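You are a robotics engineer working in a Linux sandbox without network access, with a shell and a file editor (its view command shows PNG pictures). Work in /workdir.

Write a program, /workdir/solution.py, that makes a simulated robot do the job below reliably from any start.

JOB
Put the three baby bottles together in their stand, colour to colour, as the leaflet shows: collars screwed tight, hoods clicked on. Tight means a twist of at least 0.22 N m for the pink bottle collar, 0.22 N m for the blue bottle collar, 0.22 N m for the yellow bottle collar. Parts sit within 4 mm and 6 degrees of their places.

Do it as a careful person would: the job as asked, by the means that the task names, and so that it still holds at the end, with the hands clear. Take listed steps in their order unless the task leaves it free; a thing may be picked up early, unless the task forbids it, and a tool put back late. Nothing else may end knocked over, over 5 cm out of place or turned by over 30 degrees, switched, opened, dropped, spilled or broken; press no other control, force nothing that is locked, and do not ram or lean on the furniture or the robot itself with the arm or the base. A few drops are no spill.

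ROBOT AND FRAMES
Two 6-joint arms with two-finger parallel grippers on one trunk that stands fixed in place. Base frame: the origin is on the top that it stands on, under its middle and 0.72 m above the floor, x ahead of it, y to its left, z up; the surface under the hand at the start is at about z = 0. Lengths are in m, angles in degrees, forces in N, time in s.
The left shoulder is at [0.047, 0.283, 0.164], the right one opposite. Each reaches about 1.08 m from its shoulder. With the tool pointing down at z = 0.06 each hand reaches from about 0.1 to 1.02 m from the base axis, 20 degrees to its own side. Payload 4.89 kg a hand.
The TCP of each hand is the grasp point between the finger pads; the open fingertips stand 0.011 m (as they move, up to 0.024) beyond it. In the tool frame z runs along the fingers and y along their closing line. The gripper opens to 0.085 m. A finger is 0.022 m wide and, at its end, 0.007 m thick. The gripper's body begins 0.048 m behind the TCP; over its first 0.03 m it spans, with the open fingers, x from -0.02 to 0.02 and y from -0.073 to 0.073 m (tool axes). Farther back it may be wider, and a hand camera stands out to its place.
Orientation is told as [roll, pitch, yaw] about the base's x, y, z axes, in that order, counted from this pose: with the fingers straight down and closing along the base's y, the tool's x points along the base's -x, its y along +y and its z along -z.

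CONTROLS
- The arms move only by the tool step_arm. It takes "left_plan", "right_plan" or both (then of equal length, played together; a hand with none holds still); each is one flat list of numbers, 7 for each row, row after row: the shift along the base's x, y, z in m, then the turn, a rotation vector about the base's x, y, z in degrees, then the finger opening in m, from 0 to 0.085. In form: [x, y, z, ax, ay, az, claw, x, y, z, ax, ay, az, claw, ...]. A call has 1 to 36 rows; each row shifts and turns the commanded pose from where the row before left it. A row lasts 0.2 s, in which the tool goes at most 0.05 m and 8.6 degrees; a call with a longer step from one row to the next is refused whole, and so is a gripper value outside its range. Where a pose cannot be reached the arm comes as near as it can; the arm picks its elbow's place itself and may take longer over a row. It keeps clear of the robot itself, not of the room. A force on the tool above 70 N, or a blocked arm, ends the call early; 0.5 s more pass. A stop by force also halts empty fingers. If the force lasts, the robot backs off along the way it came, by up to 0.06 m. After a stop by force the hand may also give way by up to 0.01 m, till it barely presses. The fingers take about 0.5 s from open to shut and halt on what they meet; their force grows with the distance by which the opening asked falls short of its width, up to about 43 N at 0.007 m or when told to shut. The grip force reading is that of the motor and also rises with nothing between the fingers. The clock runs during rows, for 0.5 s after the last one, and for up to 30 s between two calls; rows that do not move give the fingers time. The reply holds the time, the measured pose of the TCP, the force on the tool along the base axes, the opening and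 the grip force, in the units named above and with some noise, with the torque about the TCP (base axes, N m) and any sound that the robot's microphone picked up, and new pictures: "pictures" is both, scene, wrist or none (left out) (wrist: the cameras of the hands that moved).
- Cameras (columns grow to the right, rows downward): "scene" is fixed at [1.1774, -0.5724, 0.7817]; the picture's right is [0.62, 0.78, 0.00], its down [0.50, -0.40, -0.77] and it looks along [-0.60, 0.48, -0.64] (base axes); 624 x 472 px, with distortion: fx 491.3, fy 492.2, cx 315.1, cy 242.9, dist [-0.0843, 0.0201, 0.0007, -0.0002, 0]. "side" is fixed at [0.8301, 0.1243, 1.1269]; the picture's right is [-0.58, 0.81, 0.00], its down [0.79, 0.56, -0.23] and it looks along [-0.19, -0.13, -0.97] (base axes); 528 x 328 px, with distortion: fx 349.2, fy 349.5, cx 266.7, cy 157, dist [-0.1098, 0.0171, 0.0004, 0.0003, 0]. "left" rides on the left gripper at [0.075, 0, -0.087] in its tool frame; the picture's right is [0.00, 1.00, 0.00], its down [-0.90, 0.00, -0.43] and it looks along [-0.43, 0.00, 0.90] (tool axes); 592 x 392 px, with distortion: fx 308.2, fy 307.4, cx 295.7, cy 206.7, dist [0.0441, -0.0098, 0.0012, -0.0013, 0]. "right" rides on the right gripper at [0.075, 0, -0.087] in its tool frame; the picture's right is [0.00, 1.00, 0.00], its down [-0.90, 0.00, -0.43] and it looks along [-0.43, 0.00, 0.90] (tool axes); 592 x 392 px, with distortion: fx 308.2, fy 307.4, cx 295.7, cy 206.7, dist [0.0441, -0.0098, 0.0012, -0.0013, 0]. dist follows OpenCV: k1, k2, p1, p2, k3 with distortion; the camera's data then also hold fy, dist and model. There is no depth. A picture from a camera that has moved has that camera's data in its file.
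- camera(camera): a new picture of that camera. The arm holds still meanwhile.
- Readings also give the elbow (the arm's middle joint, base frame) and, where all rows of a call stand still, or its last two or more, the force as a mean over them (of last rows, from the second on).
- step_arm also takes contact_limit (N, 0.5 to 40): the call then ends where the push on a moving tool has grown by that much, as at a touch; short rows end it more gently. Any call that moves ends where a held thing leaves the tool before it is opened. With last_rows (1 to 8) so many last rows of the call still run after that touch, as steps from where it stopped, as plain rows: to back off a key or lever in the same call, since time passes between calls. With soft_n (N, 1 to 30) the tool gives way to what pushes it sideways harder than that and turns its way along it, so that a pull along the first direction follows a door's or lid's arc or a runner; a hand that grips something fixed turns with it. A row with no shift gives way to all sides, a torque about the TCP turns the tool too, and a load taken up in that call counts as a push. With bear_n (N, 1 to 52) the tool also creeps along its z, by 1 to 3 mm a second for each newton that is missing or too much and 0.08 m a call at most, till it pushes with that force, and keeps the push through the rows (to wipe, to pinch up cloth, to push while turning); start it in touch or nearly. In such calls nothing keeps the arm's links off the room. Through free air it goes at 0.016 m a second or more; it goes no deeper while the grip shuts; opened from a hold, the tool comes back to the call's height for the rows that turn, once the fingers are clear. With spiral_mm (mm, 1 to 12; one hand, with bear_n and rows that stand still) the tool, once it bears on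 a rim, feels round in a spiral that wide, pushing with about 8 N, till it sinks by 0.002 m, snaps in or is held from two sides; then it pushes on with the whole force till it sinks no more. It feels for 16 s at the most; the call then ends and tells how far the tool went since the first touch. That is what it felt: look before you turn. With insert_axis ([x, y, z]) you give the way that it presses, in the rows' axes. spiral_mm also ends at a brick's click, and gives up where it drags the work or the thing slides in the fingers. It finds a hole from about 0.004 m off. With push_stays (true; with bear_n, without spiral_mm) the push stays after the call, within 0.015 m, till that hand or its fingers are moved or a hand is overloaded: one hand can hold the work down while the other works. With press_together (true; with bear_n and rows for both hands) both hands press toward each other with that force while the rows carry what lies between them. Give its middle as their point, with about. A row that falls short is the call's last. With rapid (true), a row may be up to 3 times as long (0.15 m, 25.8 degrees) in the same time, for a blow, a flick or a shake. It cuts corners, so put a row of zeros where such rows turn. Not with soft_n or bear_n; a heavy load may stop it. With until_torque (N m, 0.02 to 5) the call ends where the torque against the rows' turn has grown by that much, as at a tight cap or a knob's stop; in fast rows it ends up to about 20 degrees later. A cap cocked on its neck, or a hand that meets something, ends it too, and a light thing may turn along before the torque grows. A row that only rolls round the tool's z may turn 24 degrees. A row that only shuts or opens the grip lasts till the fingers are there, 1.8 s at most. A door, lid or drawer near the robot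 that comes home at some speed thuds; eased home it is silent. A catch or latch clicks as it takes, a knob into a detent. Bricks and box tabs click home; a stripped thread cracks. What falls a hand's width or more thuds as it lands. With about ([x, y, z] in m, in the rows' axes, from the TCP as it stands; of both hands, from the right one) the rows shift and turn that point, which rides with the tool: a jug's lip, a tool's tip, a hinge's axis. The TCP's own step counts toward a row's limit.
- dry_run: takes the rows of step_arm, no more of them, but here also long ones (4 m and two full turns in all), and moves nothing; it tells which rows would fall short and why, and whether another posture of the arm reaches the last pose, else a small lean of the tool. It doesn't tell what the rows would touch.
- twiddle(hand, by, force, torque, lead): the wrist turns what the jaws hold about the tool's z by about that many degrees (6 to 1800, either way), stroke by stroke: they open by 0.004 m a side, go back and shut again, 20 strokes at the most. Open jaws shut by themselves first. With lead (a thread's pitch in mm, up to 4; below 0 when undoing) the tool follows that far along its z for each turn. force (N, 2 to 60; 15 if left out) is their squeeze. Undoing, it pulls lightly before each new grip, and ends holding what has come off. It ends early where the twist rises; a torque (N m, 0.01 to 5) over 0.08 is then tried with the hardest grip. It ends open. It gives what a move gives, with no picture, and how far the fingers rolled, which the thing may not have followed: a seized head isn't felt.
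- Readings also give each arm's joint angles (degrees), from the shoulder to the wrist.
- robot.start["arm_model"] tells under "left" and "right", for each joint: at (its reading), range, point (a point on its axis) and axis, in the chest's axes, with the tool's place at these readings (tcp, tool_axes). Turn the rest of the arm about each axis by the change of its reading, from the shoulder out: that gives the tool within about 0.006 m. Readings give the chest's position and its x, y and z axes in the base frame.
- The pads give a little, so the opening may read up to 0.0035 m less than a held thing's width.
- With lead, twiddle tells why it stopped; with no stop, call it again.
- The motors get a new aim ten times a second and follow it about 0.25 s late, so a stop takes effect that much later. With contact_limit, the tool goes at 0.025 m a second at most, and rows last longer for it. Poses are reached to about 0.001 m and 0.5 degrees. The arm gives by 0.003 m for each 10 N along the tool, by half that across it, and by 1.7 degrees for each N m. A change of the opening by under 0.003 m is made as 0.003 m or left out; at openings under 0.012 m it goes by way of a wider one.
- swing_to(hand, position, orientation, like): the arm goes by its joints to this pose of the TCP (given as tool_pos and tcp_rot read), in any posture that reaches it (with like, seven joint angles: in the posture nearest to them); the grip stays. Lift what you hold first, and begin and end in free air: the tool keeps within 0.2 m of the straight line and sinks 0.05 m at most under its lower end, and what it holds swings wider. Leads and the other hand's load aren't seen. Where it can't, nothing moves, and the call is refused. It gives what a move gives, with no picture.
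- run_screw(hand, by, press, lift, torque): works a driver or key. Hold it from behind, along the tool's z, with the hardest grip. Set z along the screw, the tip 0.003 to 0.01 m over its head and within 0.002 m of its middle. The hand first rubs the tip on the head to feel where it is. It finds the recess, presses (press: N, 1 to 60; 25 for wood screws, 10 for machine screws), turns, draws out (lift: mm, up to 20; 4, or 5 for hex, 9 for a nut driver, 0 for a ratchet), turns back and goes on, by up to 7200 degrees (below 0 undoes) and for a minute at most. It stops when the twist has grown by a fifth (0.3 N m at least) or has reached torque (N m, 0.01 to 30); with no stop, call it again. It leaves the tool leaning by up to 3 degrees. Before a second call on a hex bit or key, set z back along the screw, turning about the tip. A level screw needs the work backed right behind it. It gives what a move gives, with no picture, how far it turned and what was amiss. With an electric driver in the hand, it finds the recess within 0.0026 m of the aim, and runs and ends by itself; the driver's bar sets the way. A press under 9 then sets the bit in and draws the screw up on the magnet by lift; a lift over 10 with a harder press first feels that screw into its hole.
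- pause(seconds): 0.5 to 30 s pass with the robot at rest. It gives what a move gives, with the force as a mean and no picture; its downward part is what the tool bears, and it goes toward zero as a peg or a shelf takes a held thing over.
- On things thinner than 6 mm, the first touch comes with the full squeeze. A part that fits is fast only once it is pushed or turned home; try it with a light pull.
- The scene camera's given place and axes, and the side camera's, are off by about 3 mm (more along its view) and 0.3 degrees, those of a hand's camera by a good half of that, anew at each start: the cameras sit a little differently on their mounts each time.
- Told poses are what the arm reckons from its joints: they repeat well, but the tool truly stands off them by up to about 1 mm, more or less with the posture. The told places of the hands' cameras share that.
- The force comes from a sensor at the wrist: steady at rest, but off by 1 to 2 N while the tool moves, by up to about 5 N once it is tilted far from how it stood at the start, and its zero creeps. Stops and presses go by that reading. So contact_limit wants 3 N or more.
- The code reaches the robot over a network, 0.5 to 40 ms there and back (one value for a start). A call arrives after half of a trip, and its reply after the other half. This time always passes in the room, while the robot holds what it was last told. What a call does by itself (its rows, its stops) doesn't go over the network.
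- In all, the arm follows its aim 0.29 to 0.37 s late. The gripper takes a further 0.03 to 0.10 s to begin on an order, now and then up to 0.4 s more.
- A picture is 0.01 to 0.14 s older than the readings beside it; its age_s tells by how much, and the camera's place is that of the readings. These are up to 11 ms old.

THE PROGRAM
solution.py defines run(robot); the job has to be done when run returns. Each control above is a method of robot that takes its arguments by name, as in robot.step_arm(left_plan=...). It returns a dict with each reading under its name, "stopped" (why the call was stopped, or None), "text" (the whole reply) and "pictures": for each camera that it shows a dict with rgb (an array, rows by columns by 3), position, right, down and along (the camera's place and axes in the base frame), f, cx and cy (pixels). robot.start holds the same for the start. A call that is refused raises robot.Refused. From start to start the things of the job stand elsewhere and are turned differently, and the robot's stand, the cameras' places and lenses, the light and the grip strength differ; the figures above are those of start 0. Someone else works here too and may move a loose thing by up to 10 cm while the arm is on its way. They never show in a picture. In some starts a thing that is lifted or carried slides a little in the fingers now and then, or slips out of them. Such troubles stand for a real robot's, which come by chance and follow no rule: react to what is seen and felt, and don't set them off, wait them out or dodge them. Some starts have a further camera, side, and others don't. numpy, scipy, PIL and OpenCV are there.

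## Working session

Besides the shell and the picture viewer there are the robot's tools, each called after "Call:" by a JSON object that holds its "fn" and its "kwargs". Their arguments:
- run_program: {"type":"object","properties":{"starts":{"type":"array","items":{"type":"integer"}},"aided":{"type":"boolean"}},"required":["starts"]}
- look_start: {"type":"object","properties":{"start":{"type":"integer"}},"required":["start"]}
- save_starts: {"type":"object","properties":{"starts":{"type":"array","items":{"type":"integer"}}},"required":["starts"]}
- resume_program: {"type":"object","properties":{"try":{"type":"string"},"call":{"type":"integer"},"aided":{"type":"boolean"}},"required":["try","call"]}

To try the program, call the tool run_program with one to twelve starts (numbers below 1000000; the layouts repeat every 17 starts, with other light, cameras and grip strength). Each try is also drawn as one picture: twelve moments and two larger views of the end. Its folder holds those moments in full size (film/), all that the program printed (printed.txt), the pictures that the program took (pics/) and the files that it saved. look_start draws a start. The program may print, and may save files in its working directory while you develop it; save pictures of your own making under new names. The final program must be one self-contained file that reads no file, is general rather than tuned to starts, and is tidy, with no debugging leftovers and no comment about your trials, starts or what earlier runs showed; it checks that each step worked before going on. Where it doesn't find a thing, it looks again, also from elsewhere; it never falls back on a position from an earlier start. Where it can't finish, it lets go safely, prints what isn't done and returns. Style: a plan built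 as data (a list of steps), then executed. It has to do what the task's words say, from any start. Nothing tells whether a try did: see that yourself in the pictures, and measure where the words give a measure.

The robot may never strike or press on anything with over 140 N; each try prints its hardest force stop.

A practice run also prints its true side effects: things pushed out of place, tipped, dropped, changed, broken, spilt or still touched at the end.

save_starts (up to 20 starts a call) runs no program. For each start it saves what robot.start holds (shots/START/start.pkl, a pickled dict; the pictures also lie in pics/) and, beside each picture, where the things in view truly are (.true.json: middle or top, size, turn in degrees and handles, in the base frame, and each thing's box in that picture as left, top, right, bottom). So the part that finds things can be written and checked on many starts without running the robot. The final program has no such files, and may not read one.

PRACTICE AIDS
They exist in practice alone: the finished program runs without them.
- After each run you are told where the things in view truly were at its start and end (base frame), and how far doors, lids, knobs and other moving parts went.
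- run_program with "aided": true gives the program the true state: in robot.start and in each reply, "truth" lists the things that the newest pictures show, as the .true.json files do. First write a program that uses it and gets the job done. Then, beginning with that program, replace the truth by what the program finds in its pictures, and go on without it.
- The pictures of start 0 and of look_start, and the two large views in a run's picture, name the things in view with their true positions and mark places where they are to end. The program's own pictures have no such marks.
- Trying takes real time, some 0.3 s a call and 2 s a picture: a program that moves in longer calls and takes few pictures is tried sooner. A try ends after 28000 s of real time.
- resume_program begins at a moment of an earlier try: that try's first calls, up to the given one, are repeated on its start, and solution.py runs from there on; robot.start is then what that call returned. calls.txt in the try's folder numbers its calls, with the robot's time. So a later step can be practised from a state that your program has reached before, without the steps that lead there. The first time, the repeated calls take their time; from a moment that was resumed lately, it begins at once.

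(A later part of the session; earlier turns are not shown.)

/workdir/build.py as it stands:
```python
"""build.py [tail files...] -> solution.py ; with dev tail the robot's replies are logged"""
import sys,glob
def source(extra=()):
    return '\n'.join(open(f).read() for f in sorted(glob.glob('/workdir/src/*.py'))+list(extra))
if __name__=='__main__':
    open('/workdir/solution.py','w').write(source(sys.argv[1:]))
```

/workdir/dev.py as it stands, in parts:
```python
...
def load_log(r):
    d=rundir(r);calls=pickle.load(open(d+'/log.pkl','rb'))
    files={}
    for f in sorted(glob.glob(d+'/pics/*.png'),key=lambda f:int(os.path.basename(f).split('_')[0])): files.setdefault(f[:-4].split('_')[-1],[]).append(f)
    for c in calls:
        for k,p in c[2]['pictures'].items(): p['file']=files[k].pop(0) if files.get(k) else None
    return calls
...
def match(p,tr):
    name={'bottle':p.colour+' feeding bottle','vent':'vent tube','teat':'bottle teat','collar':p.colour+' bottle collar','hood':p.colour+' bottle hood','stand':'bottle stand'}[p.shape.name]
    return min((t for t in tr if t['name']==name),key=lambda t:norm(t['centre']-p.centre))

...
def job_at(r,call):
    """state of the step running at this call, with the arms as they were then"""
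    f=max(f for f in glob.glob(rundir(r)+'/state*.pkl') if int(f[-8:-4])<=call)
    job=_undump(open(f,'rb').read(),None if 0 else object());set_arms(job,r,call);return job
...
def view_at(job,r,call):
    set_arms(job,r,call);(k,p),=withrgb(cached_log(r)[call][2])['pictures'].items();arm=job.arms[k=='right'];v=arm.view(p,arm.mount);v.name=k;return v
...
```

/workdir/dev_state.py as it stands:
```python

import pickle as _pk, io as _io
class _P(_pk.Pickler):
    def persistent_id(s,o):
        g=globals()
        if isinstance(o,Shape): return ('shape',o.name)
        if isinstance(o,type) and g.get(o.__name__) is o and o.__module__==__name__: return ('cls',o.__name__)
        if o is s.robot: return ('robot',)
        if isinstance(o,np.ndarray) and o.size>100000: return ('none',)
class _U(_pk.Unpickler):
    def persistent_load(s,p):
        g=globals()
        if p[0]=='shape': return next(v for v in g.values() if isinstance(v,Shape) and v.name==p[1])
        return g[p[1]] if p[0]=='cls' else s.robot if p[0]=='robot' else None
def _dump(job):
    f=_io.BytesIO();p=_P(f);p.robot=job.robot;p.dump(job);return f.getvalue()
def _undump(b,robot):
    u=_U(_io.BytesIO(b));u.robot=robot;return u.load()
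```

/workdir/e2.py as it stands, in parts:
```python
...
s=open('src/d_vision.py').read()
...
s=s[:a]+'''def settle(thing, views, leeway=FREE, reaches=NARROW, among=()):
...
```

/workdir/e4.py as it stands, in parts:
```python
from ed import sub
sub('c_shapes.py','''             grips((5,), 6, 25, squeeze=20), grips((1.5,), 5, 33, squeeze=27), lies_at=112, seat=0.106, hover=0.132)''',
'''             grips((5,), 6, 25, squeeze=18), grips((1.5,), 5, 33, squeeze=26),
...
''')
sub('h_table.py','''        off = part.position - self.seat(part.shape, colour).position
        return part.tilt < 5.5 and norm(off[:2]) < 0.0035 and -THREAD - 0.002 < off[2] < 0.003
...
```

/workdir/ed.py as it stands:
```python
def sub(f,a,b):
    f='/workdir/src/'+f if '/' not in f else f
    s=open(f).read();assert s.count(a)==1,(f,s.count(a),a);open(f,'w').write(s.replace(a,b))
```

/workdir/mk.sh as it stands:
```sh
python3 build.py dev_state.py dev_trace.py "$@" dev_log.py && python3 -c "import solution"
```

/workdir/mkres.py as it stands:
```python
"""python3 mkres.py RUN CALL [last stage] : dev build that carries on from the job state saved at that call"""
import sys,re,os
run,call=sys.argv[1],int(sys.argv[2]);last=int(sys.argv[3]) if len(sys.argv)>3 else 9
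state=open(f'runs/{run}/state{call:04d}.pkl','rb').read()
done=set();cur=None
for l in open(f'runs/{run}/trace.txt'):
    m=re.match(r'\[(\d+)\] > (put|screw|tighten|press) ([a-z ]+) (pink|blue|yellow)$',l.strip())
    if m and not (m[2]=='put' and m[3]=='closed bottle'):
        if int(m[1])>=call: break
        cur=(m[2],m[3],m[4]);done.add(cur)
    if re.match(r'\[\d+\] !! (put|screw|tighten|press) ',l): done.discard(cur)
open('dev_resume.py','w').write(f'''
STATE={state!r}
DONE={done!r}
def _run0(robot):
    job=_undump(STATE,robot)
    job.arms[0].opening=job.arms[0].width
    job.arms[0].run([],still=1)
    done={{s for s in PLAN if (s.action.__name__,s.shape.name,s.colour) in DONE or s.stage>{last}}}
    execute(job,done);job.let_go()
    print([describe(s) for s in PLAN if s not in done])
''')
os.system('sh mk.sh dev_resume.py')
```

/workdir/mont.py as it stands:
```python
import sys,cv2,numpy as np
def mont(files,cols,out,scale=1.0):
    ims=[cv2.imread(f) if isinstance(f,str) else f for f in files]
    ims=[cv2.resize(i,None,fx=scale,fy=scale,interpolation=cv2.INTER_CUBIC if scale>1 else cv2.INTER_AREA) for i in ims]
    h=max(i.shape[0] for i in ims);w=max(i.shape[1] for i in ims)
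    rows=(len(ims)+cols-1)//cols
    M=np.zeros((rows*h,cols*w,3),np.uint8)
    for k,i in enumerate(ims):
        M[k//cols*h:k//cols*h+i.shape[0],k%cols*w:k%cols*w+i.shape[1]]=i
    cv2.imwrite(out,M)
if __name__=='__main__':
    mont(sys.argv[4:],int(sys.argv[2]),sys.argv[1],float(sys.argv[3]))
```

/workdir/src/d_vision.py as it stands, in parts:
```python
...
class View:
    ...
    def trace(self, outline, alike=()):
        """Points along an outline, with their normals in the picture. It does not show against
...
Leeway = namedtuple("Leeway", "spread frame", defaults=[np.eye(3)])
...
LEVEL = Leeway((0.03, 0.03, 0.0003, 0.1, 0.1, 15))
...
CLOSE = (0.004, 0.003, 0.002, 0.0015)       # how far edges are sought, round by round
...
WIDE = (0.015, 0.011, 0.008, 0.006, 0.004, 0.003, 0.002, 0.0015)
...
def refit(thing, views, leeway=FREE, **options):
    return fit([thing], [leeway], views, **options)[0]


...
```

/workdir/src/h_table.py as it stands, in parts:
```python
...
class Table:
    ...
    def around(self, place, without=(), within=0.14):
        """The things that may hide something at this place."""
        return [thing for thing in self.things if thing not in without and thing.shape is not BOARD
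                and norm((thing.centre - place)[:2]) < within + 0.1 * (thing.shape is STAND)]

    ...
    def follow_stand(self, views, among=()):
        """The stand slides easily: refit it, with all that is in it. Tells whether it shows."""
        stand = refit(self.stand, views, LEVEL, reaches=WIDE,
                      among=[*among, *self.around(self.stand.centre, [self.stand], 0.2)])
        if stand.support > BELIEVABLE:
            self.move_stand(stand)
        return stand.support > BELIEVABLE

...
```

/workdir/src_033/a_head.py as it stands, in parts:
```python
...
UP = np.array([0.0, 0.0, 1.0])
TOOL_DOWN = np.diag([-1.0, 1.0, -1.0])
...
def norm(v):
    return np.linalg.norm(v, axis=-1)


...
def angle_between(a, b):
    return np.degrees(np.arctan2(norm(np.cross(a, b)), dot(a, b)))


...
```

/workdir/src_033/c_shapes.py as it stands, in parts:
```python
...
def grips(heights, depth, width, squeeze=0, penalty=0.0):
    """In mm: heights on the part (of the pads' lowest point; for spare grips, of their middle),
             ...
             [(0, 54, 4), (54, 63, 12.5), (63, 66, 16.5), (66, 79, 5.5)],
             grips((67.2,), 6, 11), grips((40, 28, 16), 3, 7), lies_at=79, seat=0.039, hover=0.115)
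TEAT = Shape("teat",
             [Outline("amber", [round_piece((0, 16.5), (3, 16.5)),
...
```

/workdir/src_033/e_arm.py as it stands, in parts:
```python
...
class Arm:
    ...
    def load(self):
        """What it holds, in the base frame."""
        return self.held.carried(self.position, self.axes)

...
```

```bash
cd /workdir && python3 - <<'E'
from ed import sub
sub('c_shapes.py','''             grips((67.2,), 6, 11), grips((40, 28, 16), 3, 7), lies_at=79, seat=0.039, hover=0.115)
''','''             grips((67.2,), 6, 11), grips((40, 28), 4.8, 7) + grips((40, 28, 16), 3, 7, penalty=1),
             lies_at=79, seat=0.039, hover=0.115)
''')
E
cat > t53.py <<'E'
# collect follow_stand calls (approximately) from traces: run, calls of the views, fitted pose, truth
from dev import *
import re
out=[]
for d in sorted(glob.glob('runs/033_*'))+sorted(glob.glob('runs/032_*')):
    r=os.path.basename(d);L=load_log(r);last=None;cur=None;k=0
    for l in open(d+'/trace.txt'):
        m=re.match(r'\[(\d+)\] > (\w+)(.*)',l)
        if m: last=(int(m[1]),m[2],m[3].strip());k=0
        m=re.match(r'\s+fit follow_stand (\d) stand (\[.*?\]) t\S+ s(\S+) d(\[.*\])',l)
        if m:
            n=int(m[1]);cams=[i for i in range(last[0]+1,min(last[0]+30,len(L))) if L[i][0]=='camera'][k:k+n];k+=n
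            if len(cams)<n: continue
            tr=[t for i in cams for t in L[i][2].get('truth',[]) if t['name']=='bottle stand']
            if not tr: continue
            e=np.array(eval(m[2]))[:2]-1e3*np.array(tr[0]['centre'][:2])
            out.append((r,last,cams,float(m[3]),eval(m[4]),e,tr[0]))
pickle.dump(out,open('v/fs.pkl','wb'))
E=np.array([norm(o[5]) for o in out]);print(len(out),np.percentile(E,[50,90,97,99,100]).round(1))
for o in out:
    if norm(o[5])>2.3: print(o[0],o[1],o[2],o[3],o[4],o[5].round(1))
E
python3 t53.py
```

```text
819 [0.7 1.4 2.  3.1 4.7]
033_start106 (633, 'align', 'left pink') [634, 636] 0.58 [1.6, -0.8, 0.2] [ 2.3 -0.5]
033_start108 (179, 'align', 'right pink') [180, 182] 0.53 [0.6, 4.0, -0.0] [0.5 2.7]
033_start113 (449, 'align', 'left yellow') [450, 452] 0.54 [1.1, 1.6, -0.1] [2.4 1.9]
033_start113 (453, 'lower', 'left yellow closed bottle') [458, 459] 0.44 [0.2, -0.2, -0.1] [2.5 1.7]
033_start115 (516, 'align', 'right yellow') [517] 0.37 [1.4, -1.8, -0.1] [ 2.2 -2.7]
033_start118 (119, 'lower', 'right vent') [123, 124] 0.4 [0.3, 4.5, 0.0] [1.  4.6]
033_start118 (333, 'align', 'left pink') [334, 336] 0.64 [0.7, 3.2, -0.1] [0.7 3.3]
033_start118 (337, 'lower', 'left pink collar') [342, 343] 0.68 [0.0, 1.2, -0.2] [0.6 4.6]
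032_start28 (413, 'align', 'right pink') [414, 416] 0.27 [0.6, 0.7, -0.0] [1.9 1.6]
032_start28 (604, 'align', 'right yellow') [605, 607] 0.29 [2.6, 1.5, 0.0] [2.9 2.7]
032_start28 (608, 'lower', 'right yellow hood') [612, 613] 0.34 [-0.2, -0.3, 0.1] [2.7 2.5]
032_start32 (221, 'align', 'right yellow') [222, 224] 0.43 [-0.1, 2.1, 0.2] [0.4 3.4]
032_start32 (225, 'lower', 'right teat') [229, 230] 0.45 [0.1, -0.1, 0.2] [0.5 3.3]
032_start34 (548, 'lower', 'left yellow hood') [552, 553] 0.26 [0.4, 1.6, 0.0] [-0.1  2.4]
```

```bash
cd /workdir && cat > t54.py <<'E'
from dev import *
out=pickle.load(open('v/fs.pkl','rb'))
moved=[];prev=None
for o in out:
    if prev and prev[0]==o[0]:
        d=norm(np.array(o[6]['centre'][:2])-prev[6]['centre'][:2])*1e3
        if d>1.9 or abs(o[6]['yaw']-prev[6]['yaw'])>1.5: moved.append(o);print('moved',o[0],o[1],round(d,1),o[6]['yaw']-prev[6]['yaw'],o[5].round(1))
    prev=o
TIGHT_=Leeway((0.0005,0.0005,0.0003,0.1,0.1,0.3))
for o in [o for o in out if norm(o[5])>2.3]+moved:
    r,last,cams=o[:3]
    job=job_at(r,cams[0]);views=[view_at(job,r,c) for c in cams]
    among=job.around(job.stand.centre,[job.stand],0.2)
    t=1e3*np.array(o[6]['centre'][:2]);line=f'{r} {last} prior {(1e3*job.stand.position[:2]-t).round(1)}'
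    for name,lee,re_ in (('wide',LEVEL,WIDE),('close',LEVEL,CLOSE),('fine',LEVEL,CLOSE[2:]),('tight',TIGHT_,CLOSE[2:])):
        f=refit(job.stand,views,lee,reaches=re_,among=among)
        line+=f' | {name} {norm(1e3*f.position[:2]-t):.1f} s{f.support:.2f}'
    print(line)
E
python3 t54.py
```

```text
033_start106 (633, 'align', 'left pink') prior [0.6 0.3] | wide 2.3 s0.58 | close 0.8 s0.58 | fine 0.8 s0.58 | tight 0.7 s0.58
033_start108 (179, 'align', 'right pink') prior [-0.1 -1.4] | wide 2.7 s0.53 | close 0.7 s0.55 | fine 0.7 s0.55 | tight 1.1 s0.55
033_start113 (449, 'align', 'left yellow') prior [1.3 0.2] | wide 3.0 s0.50 | close 1.3 s0.48 | fine 1.3 s0.48 | tight 1.3 s0.48
033_start113 (453, 'lower', 'left yellow closed bottle') prior [1.3 0.2] | wide 3.0 s0.44 | close 1.3 s0.45 | fine 1.2 s0.45 | tight 1.3 s0.45
033_start115 (516, 'align', 'right yellow') prior [ 0.8 -0.9] | wide 3.5 s0.37 | close 1.4 s0.43 | fine 1.4 s0.43 | tight 1.3 s0.43
033_start118 (119, 'lower', 'right vent') prior [0.3 0.4] | wide 4.7 s0.38 | close 0.6 s0.54 | fine 0.5 s0.54 | tight 0.5 s0.54
033_start118 (333, 'align', 'left pink') prior [-0.   0.2] | wide 3.4 s0.64 | close 0.7 s0.62 | fine 0.7 s0.63 | tight 0.4 s0.63
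033_start118 (337, 'lower', 'left pink collar') prior [-0.   0.2] | wide 0.7 s0.70 | close 0.7 s0.70 | fine 0.7 s0.70 | tight 0.4 s0.70
032_start28 (413, 'align', 'right pink') prior [1.3 0.8] | wide 2.5 s0.27 | close 0.5 s0.43 | fine 0.5 s0.43 | tight 1.0 s0.43
032_start28 (604, 'align', 'right yellow') prior [0.3 1.2] | wide 4.0 s0.29 | close 0.3 s0.39 | fine 0.3 s0.39 | tight 0.9 s0.39
032_start28 (608, 'lower', 'right yellow hood') prior [0.3 1.2] | wide 3.7 s0.35 | close 0.3 s0.43 | fine 0.3 s0.43 | tight 0.8 s0.43
032_start32 (221, 'align', 'right yellow') prior [0.5 1.3] | wide 3.5 s0.43 | close 1.6 s0.46 | fine 1.6 s0.46 | tight 1.5 s0.46
032_start32 (225, 'lower', 'right teat') prior [0.5 1.3] | wide 3.3 s0.45 | close 1.6 s0.47 | fine 1.6 s0.47 | tight 1.5 s0.47
032_start34 (548, 'lower', 'left yellow hood') prior [-0.5  0.8] | wide 2.4 s0.26 | close 0.9 s0.40 | fine 0.9 s0.41 | tight 0.9 s0.41
```

```bash
cd /workdir && python3 - <<'E'
from ed import sub
sub('h_table.py','''        stand = refit(self.stand, views, LEVEL, reaches=WIDE,
                      among=[*among, *self.around(self.stand.centre, [self.stand], 0.2)])
''','''        among = [*among, *self.around(self.stand.centre, [self.stand], 0.2)]
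        close, wide = (refit(self.stand, views, LEVEL, reaches=reaches, among=among)
                       for reaches in (CLOSE, WIDE))
        stand = wide if wide.support > close.support + 0.05 else close
''')
E
cat > t55.py <<'E'
from dev import *
for d in sorted(glob.glob('runs/033_*')):
    L=load_log(d);out=[]
    for i,(n,kw,r) in enumerate(L):
        if kw and kw.get('until_torque')==0.2:
            side='left' if 'left_plan' in kw else 'right'
            ax=lambda r:(Rotation.from_euler('xyz',r[side+'_tcp_rot'],degrees=True).as_matrix()@TOOL_DOWN)
            z=np.array(L[i-2][2][side+'_wrist_torque'])@ax(r)[:,2]
            tw=lambda r:z-np.array(r[side+'_wrist_torque'])@ax(r)[:,2]
            ang=np.degrees(Rotation.from_matrix(ax(r)@ax(L[i-1][2]).T).magnitude())
            seq=[];j=i+1
            while L[j][0]=='step_arm' and len(L[j][1].get(side+'_plan',[]))==7: seq.append(round(tw(L[j][2]),2));j+=1
            out.append(f"{ang:.0f}deg shut{tw(L[i-1][2]):.2f} {'S' if r['stopped'] else '-'}{tw(r):.2f} {[float(s) for s in seq[-4:]]}/{len(seq)}")
    print(d[5:],' ; '.join(out))
E
python3 t55.py
```

```text
033_start102 1deg shut0.03 S-0.03 [0.22, 0.28, 0.32, 0.37]/12 ; 0deg shut0.03 S-0.09 [0.16, 0.21, 0.46]/3 ; 0deg shut-0.04 S-0.01 [0.2, 0.27, 0.36, 0.54]/4
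033_start104 1deg shut0.11 S0.10 [-0.03, 0.29, 0.32, 0.52]/5 ; 1deg shut-0.00 S0.02 [-0.02, 0.39]/2 ; 0deg shut0.03 S-0.03 [0.2, 0.07, 0.38]/3
033_start105 1deg shut0.20 S0.13 [-0.09, 0.42]/2 ; 0deg shut-0.01 S0.07 [0.17, 0.23, 0.39]/3 ; 1deg shut-0.03 S-0.11 [0.27, 0.26, 0.35, 0.42]/11
033_start106 0deg shut-0.00 S-0.03 [0.12, 0.22, 0.42]/3 ; 1deg shut0.14 S-0.19 [-0.22, 0.1, 0.18, 0.41]/4 ; 1deg shut-0.04 S-0.14 [0.26, 0.31, 0.34, 0.42]/8
033_start107 1deg shut-0.02 S-0.02 [0.1, 0.3, 0.3, 0.38]/4 ; 1deg shut0.11 S0.07 [0.33, -0.01, 0.43]/3 ; 1deg shut-0.21 S0.17 [0.1, 0.37]/2
033_start108 1deg shut0.09 S0.00 [0.18, 0.25, 0.4]/3 ; 0deg shut0.13 S-0.06 [0.26, 0.18, 0.35, 0.44]/6 ; 1deg shut-0.03 S0.07 [0.14, 0.24, 0.35, 0.48]/4
033_start109 1deg shut0.12 S-0.12 [-0.04, 0.36]/2 ; 1deg shut0.04 S0.12 [0.18, 0.22, 0.39]/3 ; 1deg shut-0.13 S-0.07 [0.04, 0.09, 0.2, 0.37]/4
033_start113 1deg shut-0.05 S0.17 [0.05, 0.33, 0.33, 0.53]/4 ; 0deg shut-0.03 S-0.02 [0.16, 0.16, 0.42]/3 ; 1deg shut-0.11 S-0.09 [0.14, 0.31, 0.35, 0.63]/4
033_start114 1deg shut0.03 S0.02 [0.17, 0.32, 0.36]/3 ; 1deg shut-0.03 S-0.07 [0.08, 0.18, 0.49]/3
033_start115 1deg shut0.16 S-0.11 [0.24, 0.25, 0.29, 0.37]/5 ; 0deg shut-0.01 S0.08 [0.4]/1 ; 0deg shut0.12 S-0.07 [0.25, 0.26, 0.39]/3
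033_start117 0deg shut0.02 S0.01 [0.14, 0.28, 0.4]/3 ; 0deg shut0.09 S0.09 [0.19, 0.33, 0.24, 0.45]/4 ; 1deg shut0.31 S0.20 [0.01, 0.34, 0.38]/3
033_start118 3deg shut0.16 S-0.23 [0.25, 0.27, -0.03, 0.37]/4 ; 1deg shut0.04 S0.03 [0.08, 0.18, 0.31, 0.49]/4 ; 1deg shut-0.09 S-0.15 [-0.05, 0.19, 0.34, 0.38]/4
```

```bash
cd /workdir && cat > t56.py <<'E'
from dev import *
for d in sys.argv[1:]:
    L=load_log(d)
    for i,(n,kw,r) in enumerate(L):
        if kw and kw.get('until_torque')==0.2:
            side='left' if 'left_plan' in kw else 'right';oth='left' if side=='right' else 'right'
            ax=lambda r,s=side:(Rotation.from_euler('xyz',r[s+'_tcp_rot'],degrees=True).as_matrix()@TOOL_DOWN)
            a=ax(r)[:,2];r0=L[i-2][2]
            def own(r): return -(np.array(r[side+'_wrist_torque'])-r0[side+'_wrist_torque'])@a
            def other(r):
                lever=np.array(r[oth+'_tool_pos'])-r[side+'_tool_pos']
                return (np.array(r[oth+'_wrist_torque'])-r0[oth+'_wrist_torque']+np.cross(lever,np.array(r[oth+'_ft_force'])-r0[oth+'_ft_force']))@a
            def ang(r,s): return Rotation.from_matrix(ax(r,s)@ax(r0,s).T).as_rotvec(degrees=True)@a
            j=i-1;print(d,i,'tilt %.0f'%angle_between(a,-UP),(r['stopped'] or '')[:70])
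            line=[]
            while j<i+1 or (L[j][0]=='step_arm' and len(L[j][1].get(side+'_plan',[]))==7) :
                q=L[j][2];line.append('%.1f/%.1f:%.2f/%.2f'%(ang(q,side),ang(q,oth),own(q),other(q)));j+=1
            q=L[j][2];print('    ',' '.join(line),'| open %.1f/%.1f:%.2f/%.2f'%(ang(q,side),ang(q,oth),own(q),other(q)))
E
python3 t56.py 033_start102 033_start104 033_start105 033_start107 033_start109 033_start113 033_start115
```

```text
033_start102 338 tilt 0 stopped in row 4 (left hand): the torque grew by the amount asked; the
     0.0/-0.0:0.03/-0.04 1.2/0.2:-0.03/-0.08 1.3/0.3:-0.19/-0.24 1.6/0.6:0.11/0.03 1.9/0.7:0.17/0.12 2.7/0.7:0.17/0.11 3.0/0.7:0.16/0.10 3.8/0.7:0.13/0.06 4.1/0.7:0.12/0.06 4.4/0.7:0.18/0.14 5.0/0.9:0.22/0.21 5.5/1.0:0.28/0.27 5.9/1.1:0.32/0.29 6.2/1.1:0.37/0.33 | open 6.9/0.4:-0.04/-0.08
033_start102 418 tilt 49 stopped in row 4 (left hand): the torque grew by the amount asked; the
     0.0/0.0:0.03/0.05 0.5/0.3:-0.09/-0.09 0.8/0.8:0.16/0.20 1.0/0.9:0.21/0.26 1.1/1.0:0.46/0.49 | open 1.8/0.3:-0.00/-0.02
033_start102 499 tilt 42 stopped in row 3 (left hand): the torque grew by the amount asked; the
     0.1/-0.1:-0.04/-0.14 0.5/0.4:-0.01/0.01 0.8/0.7:0.20/0.13 0.9/0.8:0.27/0.24 1.2/1.0:0.36/0.32 1.5/1.2:0.54/0.48 | open 2.4/0.4:0.00/-0.08
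033_start104 358 tilt 1 stopped in row 4 (left hand): the torque grew by the amount asked; the
     0.0/0.0:0.11/-0.02 1.0/0.8:0.10/0.05 1.3/1.1:-0.04/-0.04 1.5/1.2:-0.03/-0.03 1.8/1.6:0.29/0.32 2.0/1.8:0.32/0.36 2.1/1.8:0.52/0.55 | open 3.3/0.9:-0.01/-0.02
033_start104 429 tilt 80 stopped in row 4 (left hand): the torque grew by the amount asked; the
     0.1/-0.0:-0.00/-0.01 0.5/0.4:0.02/-0.06 0.8/0.6:-0.03/-0.01 0.9/0.7:0.39/0.42 | open 1.4/0.4:-0.01/-0.03
033_start104 504 tilt 1 stopped in row 4 (right hand): the torque grew by the amount asked; th
     0.0/0.1:0.03/-0.01 0.4/0.5:-0.03/-0.02 0.7/0.8:0.20/0.13 0.8/0.9:0.07/0.04 1.1/1.2:0.38/0.36 | open 2.1/0.5:0.01/-0.07
033_start105 340 tilt 63 stopped in row 3 (left hand): the torque grew by the amount asked; the
     0.1/-0.0:0.20/0.24 0.8/0.4:0.13/0.22 1.0/0.6:-0.09/-0.09 1.3/0.7:0.42/0.45 | open 1.8/0.4:-0.04/0.03
033_start105 415 tilt 0 stopped in row 4 (right hand): the torque grew by the amount asked; th
     0.0/0.0:-0.01/-0.02 0.5/0.5:0.07/0.09 0.8/0.7:0.17/0.17 0.9/0.8:0.23/0.23 1.3/1.1:0.39/0.38 | open 1.8/0.5:-0.00/-0.02
033_start105 485 tilt 66 stopped in row 4 (left hand): the torque grew by the amount asked; the
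     -0.1/-0.2:-0.03/0.01 1.0/0.4:-0.11/-0.11 1.1/0.4:0.13/0.17 1.3/0.6:-0.01/0.03 1.7/0.9:0.19/0.22 2.0/1.0:0.29/0.28 2.8/0.9:0.30/0.34 2.9/0.9:0.22/0.28 3.6/0.9:0.27/0.27 4.0/0.9:0.27/0.32 4.4/1.0:0.26/0.26 4.8/1.1:0.35/0.34 5.3/1.3:0.42/0.46 | open 5.9/0.5:0.03/-0.03
033_start107 325 tilt 71 stopped in row 4 (left hand): the torque grew by the amount asked; the
     0.0/0.0:-0.02/-0.10 0.6/0.5:-0.02/-0.06 0.8/0.7:0.10/0.09 1.1/1.0:0.30/0.26 1.1/1.0:0.30/0.31 1.7/1.2:0.38/0.38 | open 2.3/0.5:-0.02/0.03
033_start107 403 tilt 0 stopped in row 4 (right hand): the torque grew by the amount asked; th
     0.0/0.0:0.11/0.12 0.8/0.7:0.07/0.11 1.0/1.0:0.33/0.33 1.2/1.1:-0.01/0.01 1.5/1.5:0.43/0.46 | open 2.0/0.7:0.00/0.04
033_start107 467 tilt 0 stopped in row 3 (left hand): the torque grew by the amount asked; the
     0.0/-0.1:-0.21/-0.22 0.5/0.4:0.17/0.14 0.7/0.6:0.10/0.01 0.8/0.8:0.37/0.35 | open 1.3/0.4:-0.00/-0.00
033_start109 316 tilt 0 stopped in row 3 (left hand): the torque grew by the amount asked; the
     0.0/-0.0:0.12/0.18 0.7/0.6:-0.12/-0.03 1.0/0.7:-0.04/0.05 1.1/0.9:0.36/0.41 | open 1.6/0.5:-0.03/0.01
033_start109 408 tilt 0 stopped in row 3 (right hand): the torque grew by the amount asked; th
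     -0.0/-0.0:0.04/0.09 0.6/0.6:0.12/0.17 0.8/0.9:0.18/0.23 0.9/0.9:0.22/0.25 1.2/1.3:0.39/0.44 | open 1.7/0.6:-0.01/-0.03
033_start109 478 tilt 43 stopped in row 4 (left hand): the torque grew by the amount asked; the
     0.0/-0.1:-0.14/-0.06 1.0/0.3:-0.07/-0.09 1.2/0.4:0.04/0.04 1.6/0.8:0.09/0.06 1.9/1.0:0.20/0.11 2.1/1.3:0.37/0.28 | open 2.7/0.6:0.02/-0.03
033_start113 285 tilt 1 stopped in row 4 (left hand): the torque grew by the amount asked; the
     0.0/-0.1:-0.05/-0.04 0.6/0.4:0.17/0.22 0.8/0.7:0.05/0.05 1.0/0.8:0.33/0.39 1.3/1.1:0.33/0.35 1.5/1.3:0.53/0.51 | open 2.6/0.4:-0.00/-0.00
033_start113 356 tilt 53 stopped in row 3 (left hand): the torque grew by the amount asked; the
     -0.1/0.0:-0.03/-0.06 0.3/0.4:-0.02/-0.12 0.7/0.7:0.16/0.07 0.7/0.7:0.16/0.09 1.1/1.1:0.42/0.33 | open 1.8/0.4:-0.01/-0.12
033_start113 439 tilt 20 stopped in row 4 (left hand): the torque grew by the amount asked; the
     0.0/0.0:-0.11/-0.16 1.0/1.1:-0.09/-0.13 1.0/1.1:0.14/0.08 1.1/1.1:0.31/0.22 1.5/1.5:0.35/0.33 1.6/1.5:0.63/0.67 | open 2.7/0.8:0.02/-0.09
033_start115 285 tilt 0 stopped in row 4 (left hand): the torque grew by the amount asked; the
     0.1/-0.1:0.16/0.20 1.0/0.1:-0.11/-0.08 1.1/0.3:-0.24/-0.16 1.4/0.5:0.24/0.28 1.7/0.7:0.25/0.25 2.2/0.9:0.29/0.34 2.6/1.0:0.37/0.34 | open 3.2/0.3:0.01/0.02
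033_start115 352 tilt 0 stopped in row 3 (left hand): the torque grew by the amount asked; the
     0.0/0.0:-0.01/0.00 0.4/0.4:0.08/0.19 0.6/0.6:0.40/0.50 | open 0.6/0.4:0.01/0.10
033_start115 416 tilt 0 stopped in row 3 (left hand): the torque grew by the amount asked; the
     0.0/0.0:0.12/0.19 0.4/0.3:-0.07/-0.03 0.6/0.6:0.25/0.31 0.7/0.8:0.26/0.35 1.0/1.0:0.39/0.39 | open 1.8/0.4:-0.01/-0.01
```

```bash
cd /workdir && cat > t57.py <<'E'
from dev import *
for d in sorted(glob.glob('runs/033_*'))+sorted(glob.glob('runs/032_*')):
    L=load_log(d);out=[]
    for i,(n,kw,r) in enumerate(L):
        if kw and kw.get('until_torque')==0.2:
            side='left' if 'left_plan' in kw else 'right';oth='left' if side=='right' else 'right'
            ax=lambda r,s=side:(Rotation.from_euler('xyz',r[s+'_tcp_rot'],degrees=True).as_matrix()@TOOL_DOWN)
            a=ax(r)[:,2];r0=L[i-2][2]
            def own(r): return -(np.array(r[side+'_wrist_torque'])-r0[side+'_wrist_torque'])@a
            j=i+1
            while L[j][0]=='step_arm' and len(L[j][1].get(side+'_plan',[]))==7: j+=1
            lifted=side+'_plan' in L[j+1][1] and len(L[j+1][1][side+'_plan'])==14
            out.append('%.2f'%own(L[j-1][2])+(' regrip %.2f F%.1f'%(own(L[j+1][2]),norm(np.array(L[j+1][2][side+'_ft_force'])-r0[side+'_ft_force'])) if lifted else ' stand'))
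    print(d[5:],' ; '.join(out))
L=load_log('033_start102')
print([t for c in L[::-1] for t in c[2].get('truth',[]) if 'collar' in t['name']][:3])
E
python3 t57.py; ls runs/033_start102 | grep -v state
```

```text
033_start102 0.37 stand ; 0.46 regrip -0.01 F0.6 ; 0.54 regrip -0.03 F0.4
033_start104 0.52 stand ; 0.39 regrip -0.06 F0.9 ; 0.38 stand
033_start105 0.42 regrip -0.04 F0.8 ; 0.39 stand ; 0.42 regrip 0.08 F1.3
033_start106 0.42 stand ; 0.41 regrip 0.03 F0.5 ; 0.42 stand
033_start107 0.38 regrip -0.02 F1.3 ; 0.43 stand ; 0.37 stand
033_start108 0.40 stand ; 0.44 stand ; 0.48 stand
033_start109 0.36 stand ; 0.39 stand ; 0.37 regrip 0.04 F0.3
033_start113 0.53 stand ; 0.42 regrip 0.05 F1.4 ; 0.63 regrip 0.18 F1.5
033_start114 0.36 regrip 0.03 F0.4 ; 0.49 stand
033_start115 0.37 stand ; 0.40 stand ; 0.39 stand
033_start117 0.40 stand ; 0.45 regrip -0.06 F1.0 ; 0.38 stand
033_start118 0.37 stand ; 0.49 stand ; 0.38 stand
032_start1 0.45 stand ; 0.41 regrip -0.06 F0.5 ; 0.40 stand
032_start13 0.40 stand ; 0.51 stand ; 0.40 stand
032_start22 0.50 stand ; 0.52 regrip -0.09 F0.7 ; 0.42 stand
032_start25 0.52 regrip 0.05 F0.2 ; 0.47 regrip -0.01 F0.8 ; 0.54 stand
032_start26 0.41 stand ; 0.47 stand ; 0.39 stand
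032_start27 0.58 stand ; 0.43 regrip -0.04 F0.7 ; 0.45 stand
032_start28 0.40 regrip 0.03 F0.5 ; 0.41 stand ; 0.43 regrip 0.00 F1.5
032_start31 0.36 stand ; 0.50 stand ; 0.38 regrip -0.06 F0.6
032_start32 0.48 stand ; 0.42 regrip -0.15 F1.9 ; 0.57 stand
032_start33 0.42 stand ; 0.47 stand ; 0.43 stand
032_start34 0.38 stand ; 0.43 regrip -0.02 F1.1 ; 0.39 stand
032_start36 0.44 stand ; 0.42 regrip -0.12 F1.2 ; 0.42 stand
[{'name': 'pink bottle collar', 'centre': [0.551, -0.013, 0.102], 'size': [0.049, 0.049, 0.019], 'yaw': -81.0, 'tilt': 0, 'foot_top_z': [0.093, 0.112]}, {'name': 'blue bottle collar', 'centre': [0.471, 0.015, 0.102], 'size': [0.049, 0.049, 0.019], 'yaw': 116.0, 'tilt': 0, 'foot_top_z': [0.093, 0.112]}, {'name': 'yellow bottle collar', 'centre': [0.39, 0.043, 0.102], 'size': [0.049, 0.049, 0.019], 'yaw': -50.0, 'tilt': 0, 'foot_top_z': [0.093, 0.112]}]
calls.txt
film
film.png
log.pkl
pics
printed.txt
solution.py
trace.txt
```

```bash
cd /workdir && sed -i "s/^    job=_undump(STATE,robot)$/    job=_undump(STATE,robot);job.__dict__.setdefault('losses',[np.array([0.485,0.041,0.218])])/" mkres.py && python3 mkres.py 033_start114 552 && tail -c 600 dev_resume.py | head -3 | cut -c1-100 >/dev/null; python3 -c "import solution" && echo ok
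```

```text
ok
```

Call:
{"fn": "resume_program", "kwargs": {"try": "033_start114", "call": 552, "aided": true}}

```text
start 114: the program ran to its end; ended at 1749 s after 231 calls; force stops 0; side effects: none; picture: runs/034_start114/film.png
truly, at the start (base frame, m): bottle stand middle [0.473, -0.02, 0.011], turned 90.0 degrees; pink feeding bottle middle [0.396, -0.116, 0.025], turned 179.0 degrees; vent tube middle [0.452, -0.169, 0.011], turned -46.0 degrees; bottle teat middle [0.578, -0.352, 0.027], turned -126.0 degrees; blue feeding bottle middle [0.436, -0.422, 0.059], turned 14.0 degrees; vent tube middle [0.563, -0.174, 0.04], turned -178.0 degrees; bottle teat middle [0.665, -0.349, 0.021], turned 159.0 degrees; yellow feeding bottle middle [0.387, -0.308, 0.059], turned 117.0 degrees; vent tube middle [0.536, -0.231, 0.021], turned -45.0 degrees; bottle teat middle [0.518, -0.442, 0.021], turned -75.0 degrees; pink bottle collar middle [0.625, 0.334, 0.02], turned 176.0 degrees; pink bottle hood middle [0.509, 0.157, 0.031], turned -176.0 degrees; blue bottle collar middle [0.535, 0.406, 0.015], turned -4.0 degrees; blue bottle hood middle [0.468, 0.244, 0.031], turned -17.0 degrees; yellow bottle collar middle [0.39, 0.203, 0.02], turned 19.0 degrees; yellow bottle hood middle [0.394, 0.294, 0.031], turned -104.0 degrees
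truly, at the end (base frame, m): bottle stand middle [0.474, -0.02, 0.011], turned 90.0 degrees; pink feeding bottle middle [0.468, -0.105, 0.054], turned -35.0 degrees; vent tube middle [0.468, -0.02, 0.078], turned -43.0 degrees; bottle teat middle [0.468, -0.104, 0.122], turned 92.0 degrees; blue feeding bottle middle [0.468, -0.021, 0.054], turned -149.0 degrees; vent tube middle [0.468, -0.105, 0.078], turned 23.0 degrees; bottle teat middle [0.468, -0.02, 0.122], turned -12.0 degrees; yellow feeding bottle middle [0.469, 0.065, 0.054], turned -70.0 degrees; vent tube middle [0.469, 0.064, 0.078], turned -45.0 degrees; bottle teat middle [0.469, 0.064, 0.122], turned -176.0 degrees; pink bottle collar middle [0.468, -0.105, 0.102], turned 1.0 degrees; pink bottle hood middle [0.468, -0.105, 0.125], turned 133.0 degrees; blue bottle collar middle [0.468, -0.021, 0.102], turned -64.0 degrees; blue bottle hood middle [0.468, -0.021, 0.125], turned -56.0 degrees; yellow bottle collar middle [0.469, 0.065, 0.102], turned -15.0 degrees; yellow bottle hood middle [0.469, 0.065, 0.125], turned -76.0 degrees
pink collar: 0.57 N m
yellow collar: 0.39 N m
put hood (yellow): the yellow hood does not sit right
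[]
```

```bash
cd /workdir && grep -v "fit " runs/034_start114/trace.txt | cut -c1-200; grep -B14 "does not sit" runs/034_start114/trace.txt | cut -c1-160
```

```text
[1] > put collar pink
[1] > inspect pink collar right
    = pink collar [542.2, -16.2, 1.4] t0.9 s0.88
[6] > grasp pink collar
    = ('right', 0.049, 'slant', 15, 'h2 cost1.6', 'pink collar [542.5, -16.2, 1.5] t0.0 s0.90')
[13] > align right pink
[17] > lower right pink collar
    = True 0.5
[23] > screw collar pink
[44] > tighten closed bottle pink
[44] > put closed bottle pink
[45] > grasp pink closed bottle
    = ('left', 0.049, 'slant', 0, 'h90 cost0.0', 'pink closed bottle [469.6, -105.7, 5.0] t0.1 s0.77')
[50] > grasp pink closed bottle
    = ('right', 0.0483, 'slant', 70, 'h38 cost2.4', 'pink closed bottle [469.8, -106.6, 5.0] t0.1 s0.77')
[55] > twist left
    = 0.5703646941321382
[67] > tighten closed bottle yellow
[67] > put closed bottle yellow
[74] > inspect yellow closed bottle left
    = yellow closed bottle [364.2, -0.5, 27.9] t91.7 s0.63
[78] > grasp yellow closed bottle
    = ('left', 0.0476, 'slant', 84, 'h90 cost5.6', 'yellow closed bottle [364.0, -0.1, 27.8] t91.7 s0.65')
[85] > align left yellow
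[89] > lower left yellow closed bottle
    = True 1.4
[95] > grasp yellow closed bottle
    = ('left', 0.0483, 'slant', 0, 'h90 cost0.0', 'yellow closed bottle [469.6, 65.5, 5.0] t0.0 s0.51')
[101] > meet left
[105] > grasp yellow closed bottle
    = ('right', 0.0493, 'slant', 80, 'h38 cost1.3', 'yellow closed bottle [506.2, 62.9, 220.7] t37.8 s0.55')
[110] > twist left
    = 0.3890345102657914
[123] > align left yellow
[127] > lower left yellow closed bottle
    = True 0.7
[133] > put hood pink
[133] > inspect pink hood left
    = pink hood [509.9, 157.6, 10.2] t0.4 s0.72
[137] > grasp pink hood
    = ('left', 0.0462, 'slant', 0, 'h12 cost1.4', 'pink hood [509.7, 157.6, 8.7] t0.0 s0.74')
[144] > align left pink
[148] > lower left pink hood
    = True -0.8
[155] > press hood pink
[162] > put hood blue
[162] > inspect blue hood left
    = blue hood [468.8, 244.9, 10.5] t1.2 s0.77
[166] > grasp blue hood
    = ('left', 0.0456, 'slant', 0, 'h12 cost1.4', 'blue hood [468.6, 244.6, 8.4] t0.0 s0.74')
[173] > align left blue
[177] > lower left blue hood
    = True -0.1
[183] > press hood blue
[191] > put hood yellow
[191] > inspect yellow hood left
    = yellow hood [397.8, 297.6, 16.6] t15.4 s0.51
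[195] > grasp yellow hood
    = ('left', 0.0452, 'slant', 15, 'h12 cost1.6', 'yellow hood [394.2, 295.4, 12.0] t4.6 s0.63')
[202] > align left yellow
[206] > lower left yellow hood
    = True 1.7
[211] !! put the yellow hood does not sit right
[211] > recover hood yellow
[211] > let_go
[215] > check_stack yellow hood
    = (['yellow closed bottle', 'yellow hood'], [])
[221] > put hood yellow
[221] > press hood yellow
[228] > let_go
cpu 43.086447141
      fit approach 3 yellow hood [394.8, 295.7, 11.0] t4.4 s0.60 d[0.4, 0.3, -4.9]
    = ('left', 0.0452, 'slant', 15, 'h12 cost1.6', 'yellow hood [394.2, 295.4, 12.0] t4.6 s0.63')
[202] > align left yellow
      fit refit_load 2 yellow hood [470.4, 63.9, 161.2] t0.3 s0.60 d[0.1, -0.0, -1.7]
      fit refit_load 2 yellow hood [470.4, 64.0, 161.1] t0.3 s0.60 d[0.1, 0.1, -1.7]
      fit refit_load 2 yellow hood [469.9, 63.3, 160.9] t2.4 s0.61 d[0.0, 0.0, -2.0]
      fit refit_load 2 yellow hood [469.9, 63.3, 160.9] t2.4 s0.61 d[0.0, -0.0, -2.0]
      fit refit_stacked 2 yellow closed bottle [469.9, 65.2, 5.0] t0.0 s0.52 d[-0.0, 1.0, -0.1]
[206] > lower left yellow hood
    = True 1.7
      fit deliver 2 yellow hood [469.1, 62.5, 103.8] t0.0 s0.52 d[-0.7, -2.8, -1.2]
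      fit deliver 2 yellow hood [469.2, 62.4, 103.9] t0.0 s0.51 d[-0.6, -2.9, -1.1]
      fit deliver 2 yellow hood [468.7, 70.6, 101.0] t12.2 s0.59 d[-0.5, 1.0, -4.4]
      fit deliver 2 yellow hood [468.7, 70.6, 101.2] t12.1 s0.60 d[-0.4, 1.0, -4.3]
[211] !! put the yellow hood does not sit right
```

View /workdir/runs/034_start114/film.png

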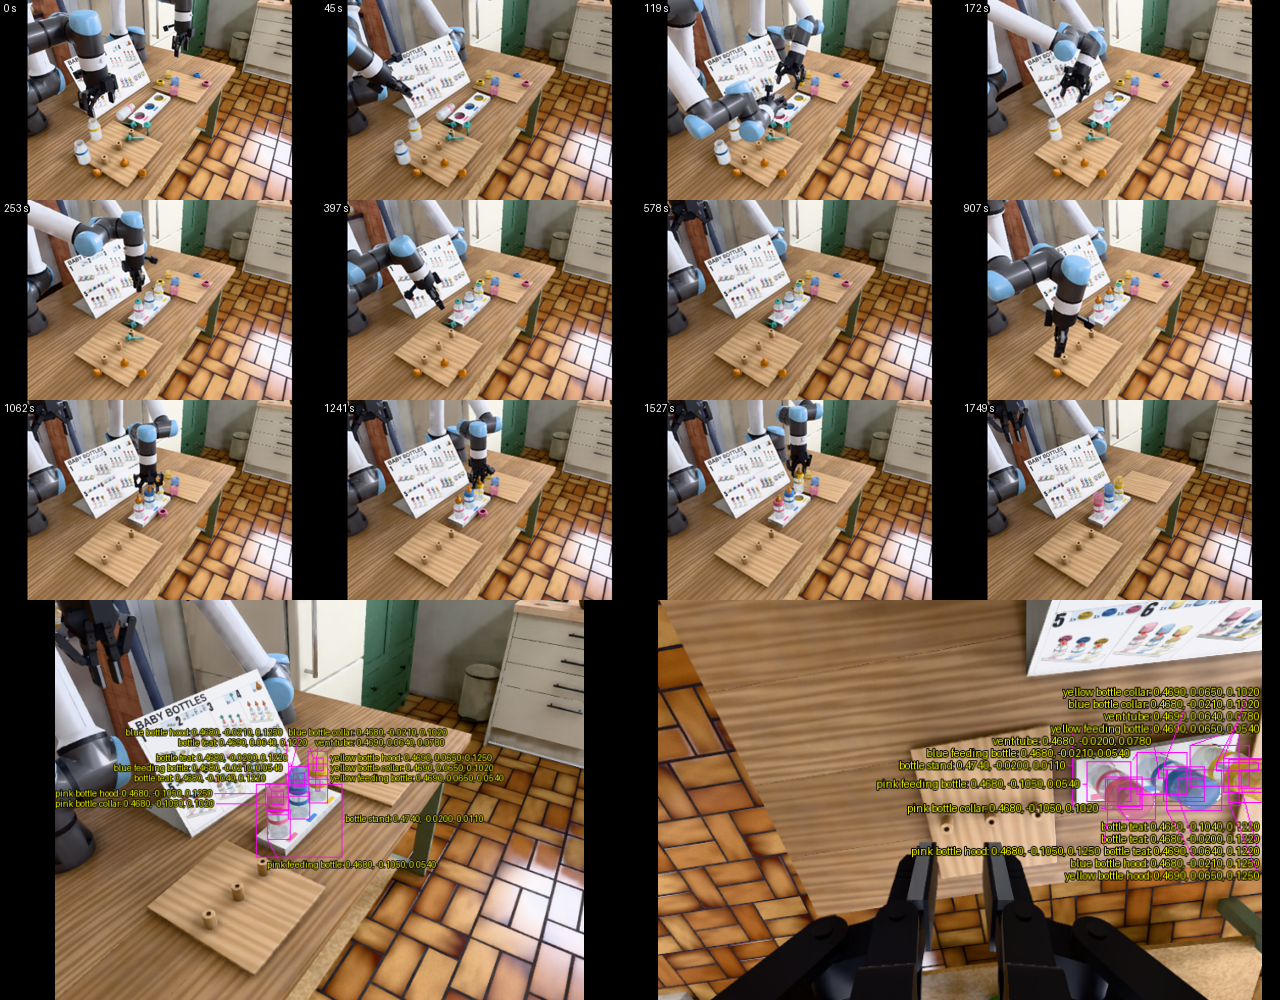

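```bash
cd /workdir && cat t45.py | cut -c1-220
```

```text
from dev import *
def tilted_starts(part,views,among):
    return [refit(part.moved(0,turn(20*heading(a))),views,reaches=WIDE,among=among) for a in np.arange(0,360,60.)]
_i=Table.inspect
def inspect(self,part,arm=None):
    part,views=_i(self,part,arm)
    t0=time.time();fs=tilted_starts(part,views,self.around(part.centre,[part]));b=max(fs,key=merit)
    a,c=true_at(R,self.robot.i,part),true_at(R,self.robot.i,b)
    if a is not None: print(R,self.robot.i,str(part).replace(' ','_'),'true',a[1],'| was t%.1f e%.1f m%.2f'%(part.tilt,norm(a[0]),merit(part)),'| new t%.1f e%.1f m%.2f'%(b.tilt,norm(c[0]),merit(b)),'gain %.3f'%(merit(b)-
    raise End('done')
Table.inspect=inspect
for R in sys.argv[1:]:
    for l in open(rundir(R)+'/trace.txt'):
        w=l.split()
        if len(w)>3 and w[2]=='put' and w[1]=='>' and w[3]!='closed':
            call=int(w[0][1:-1])
            if not os.path.exists(f'{rundir(R)}/state{call:04d}.pkl'): continue
            j=restore(R,call)
            try: j.put({'bottle':BOTTLE,'vent':VENT,'teat':TEAT,'collar':COLLAR,'hood':HOOD}[w[3]],w[4])
            except (End,Trouble) as e:
                if str(e)!='done': print(R,call,'ended',e)
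```

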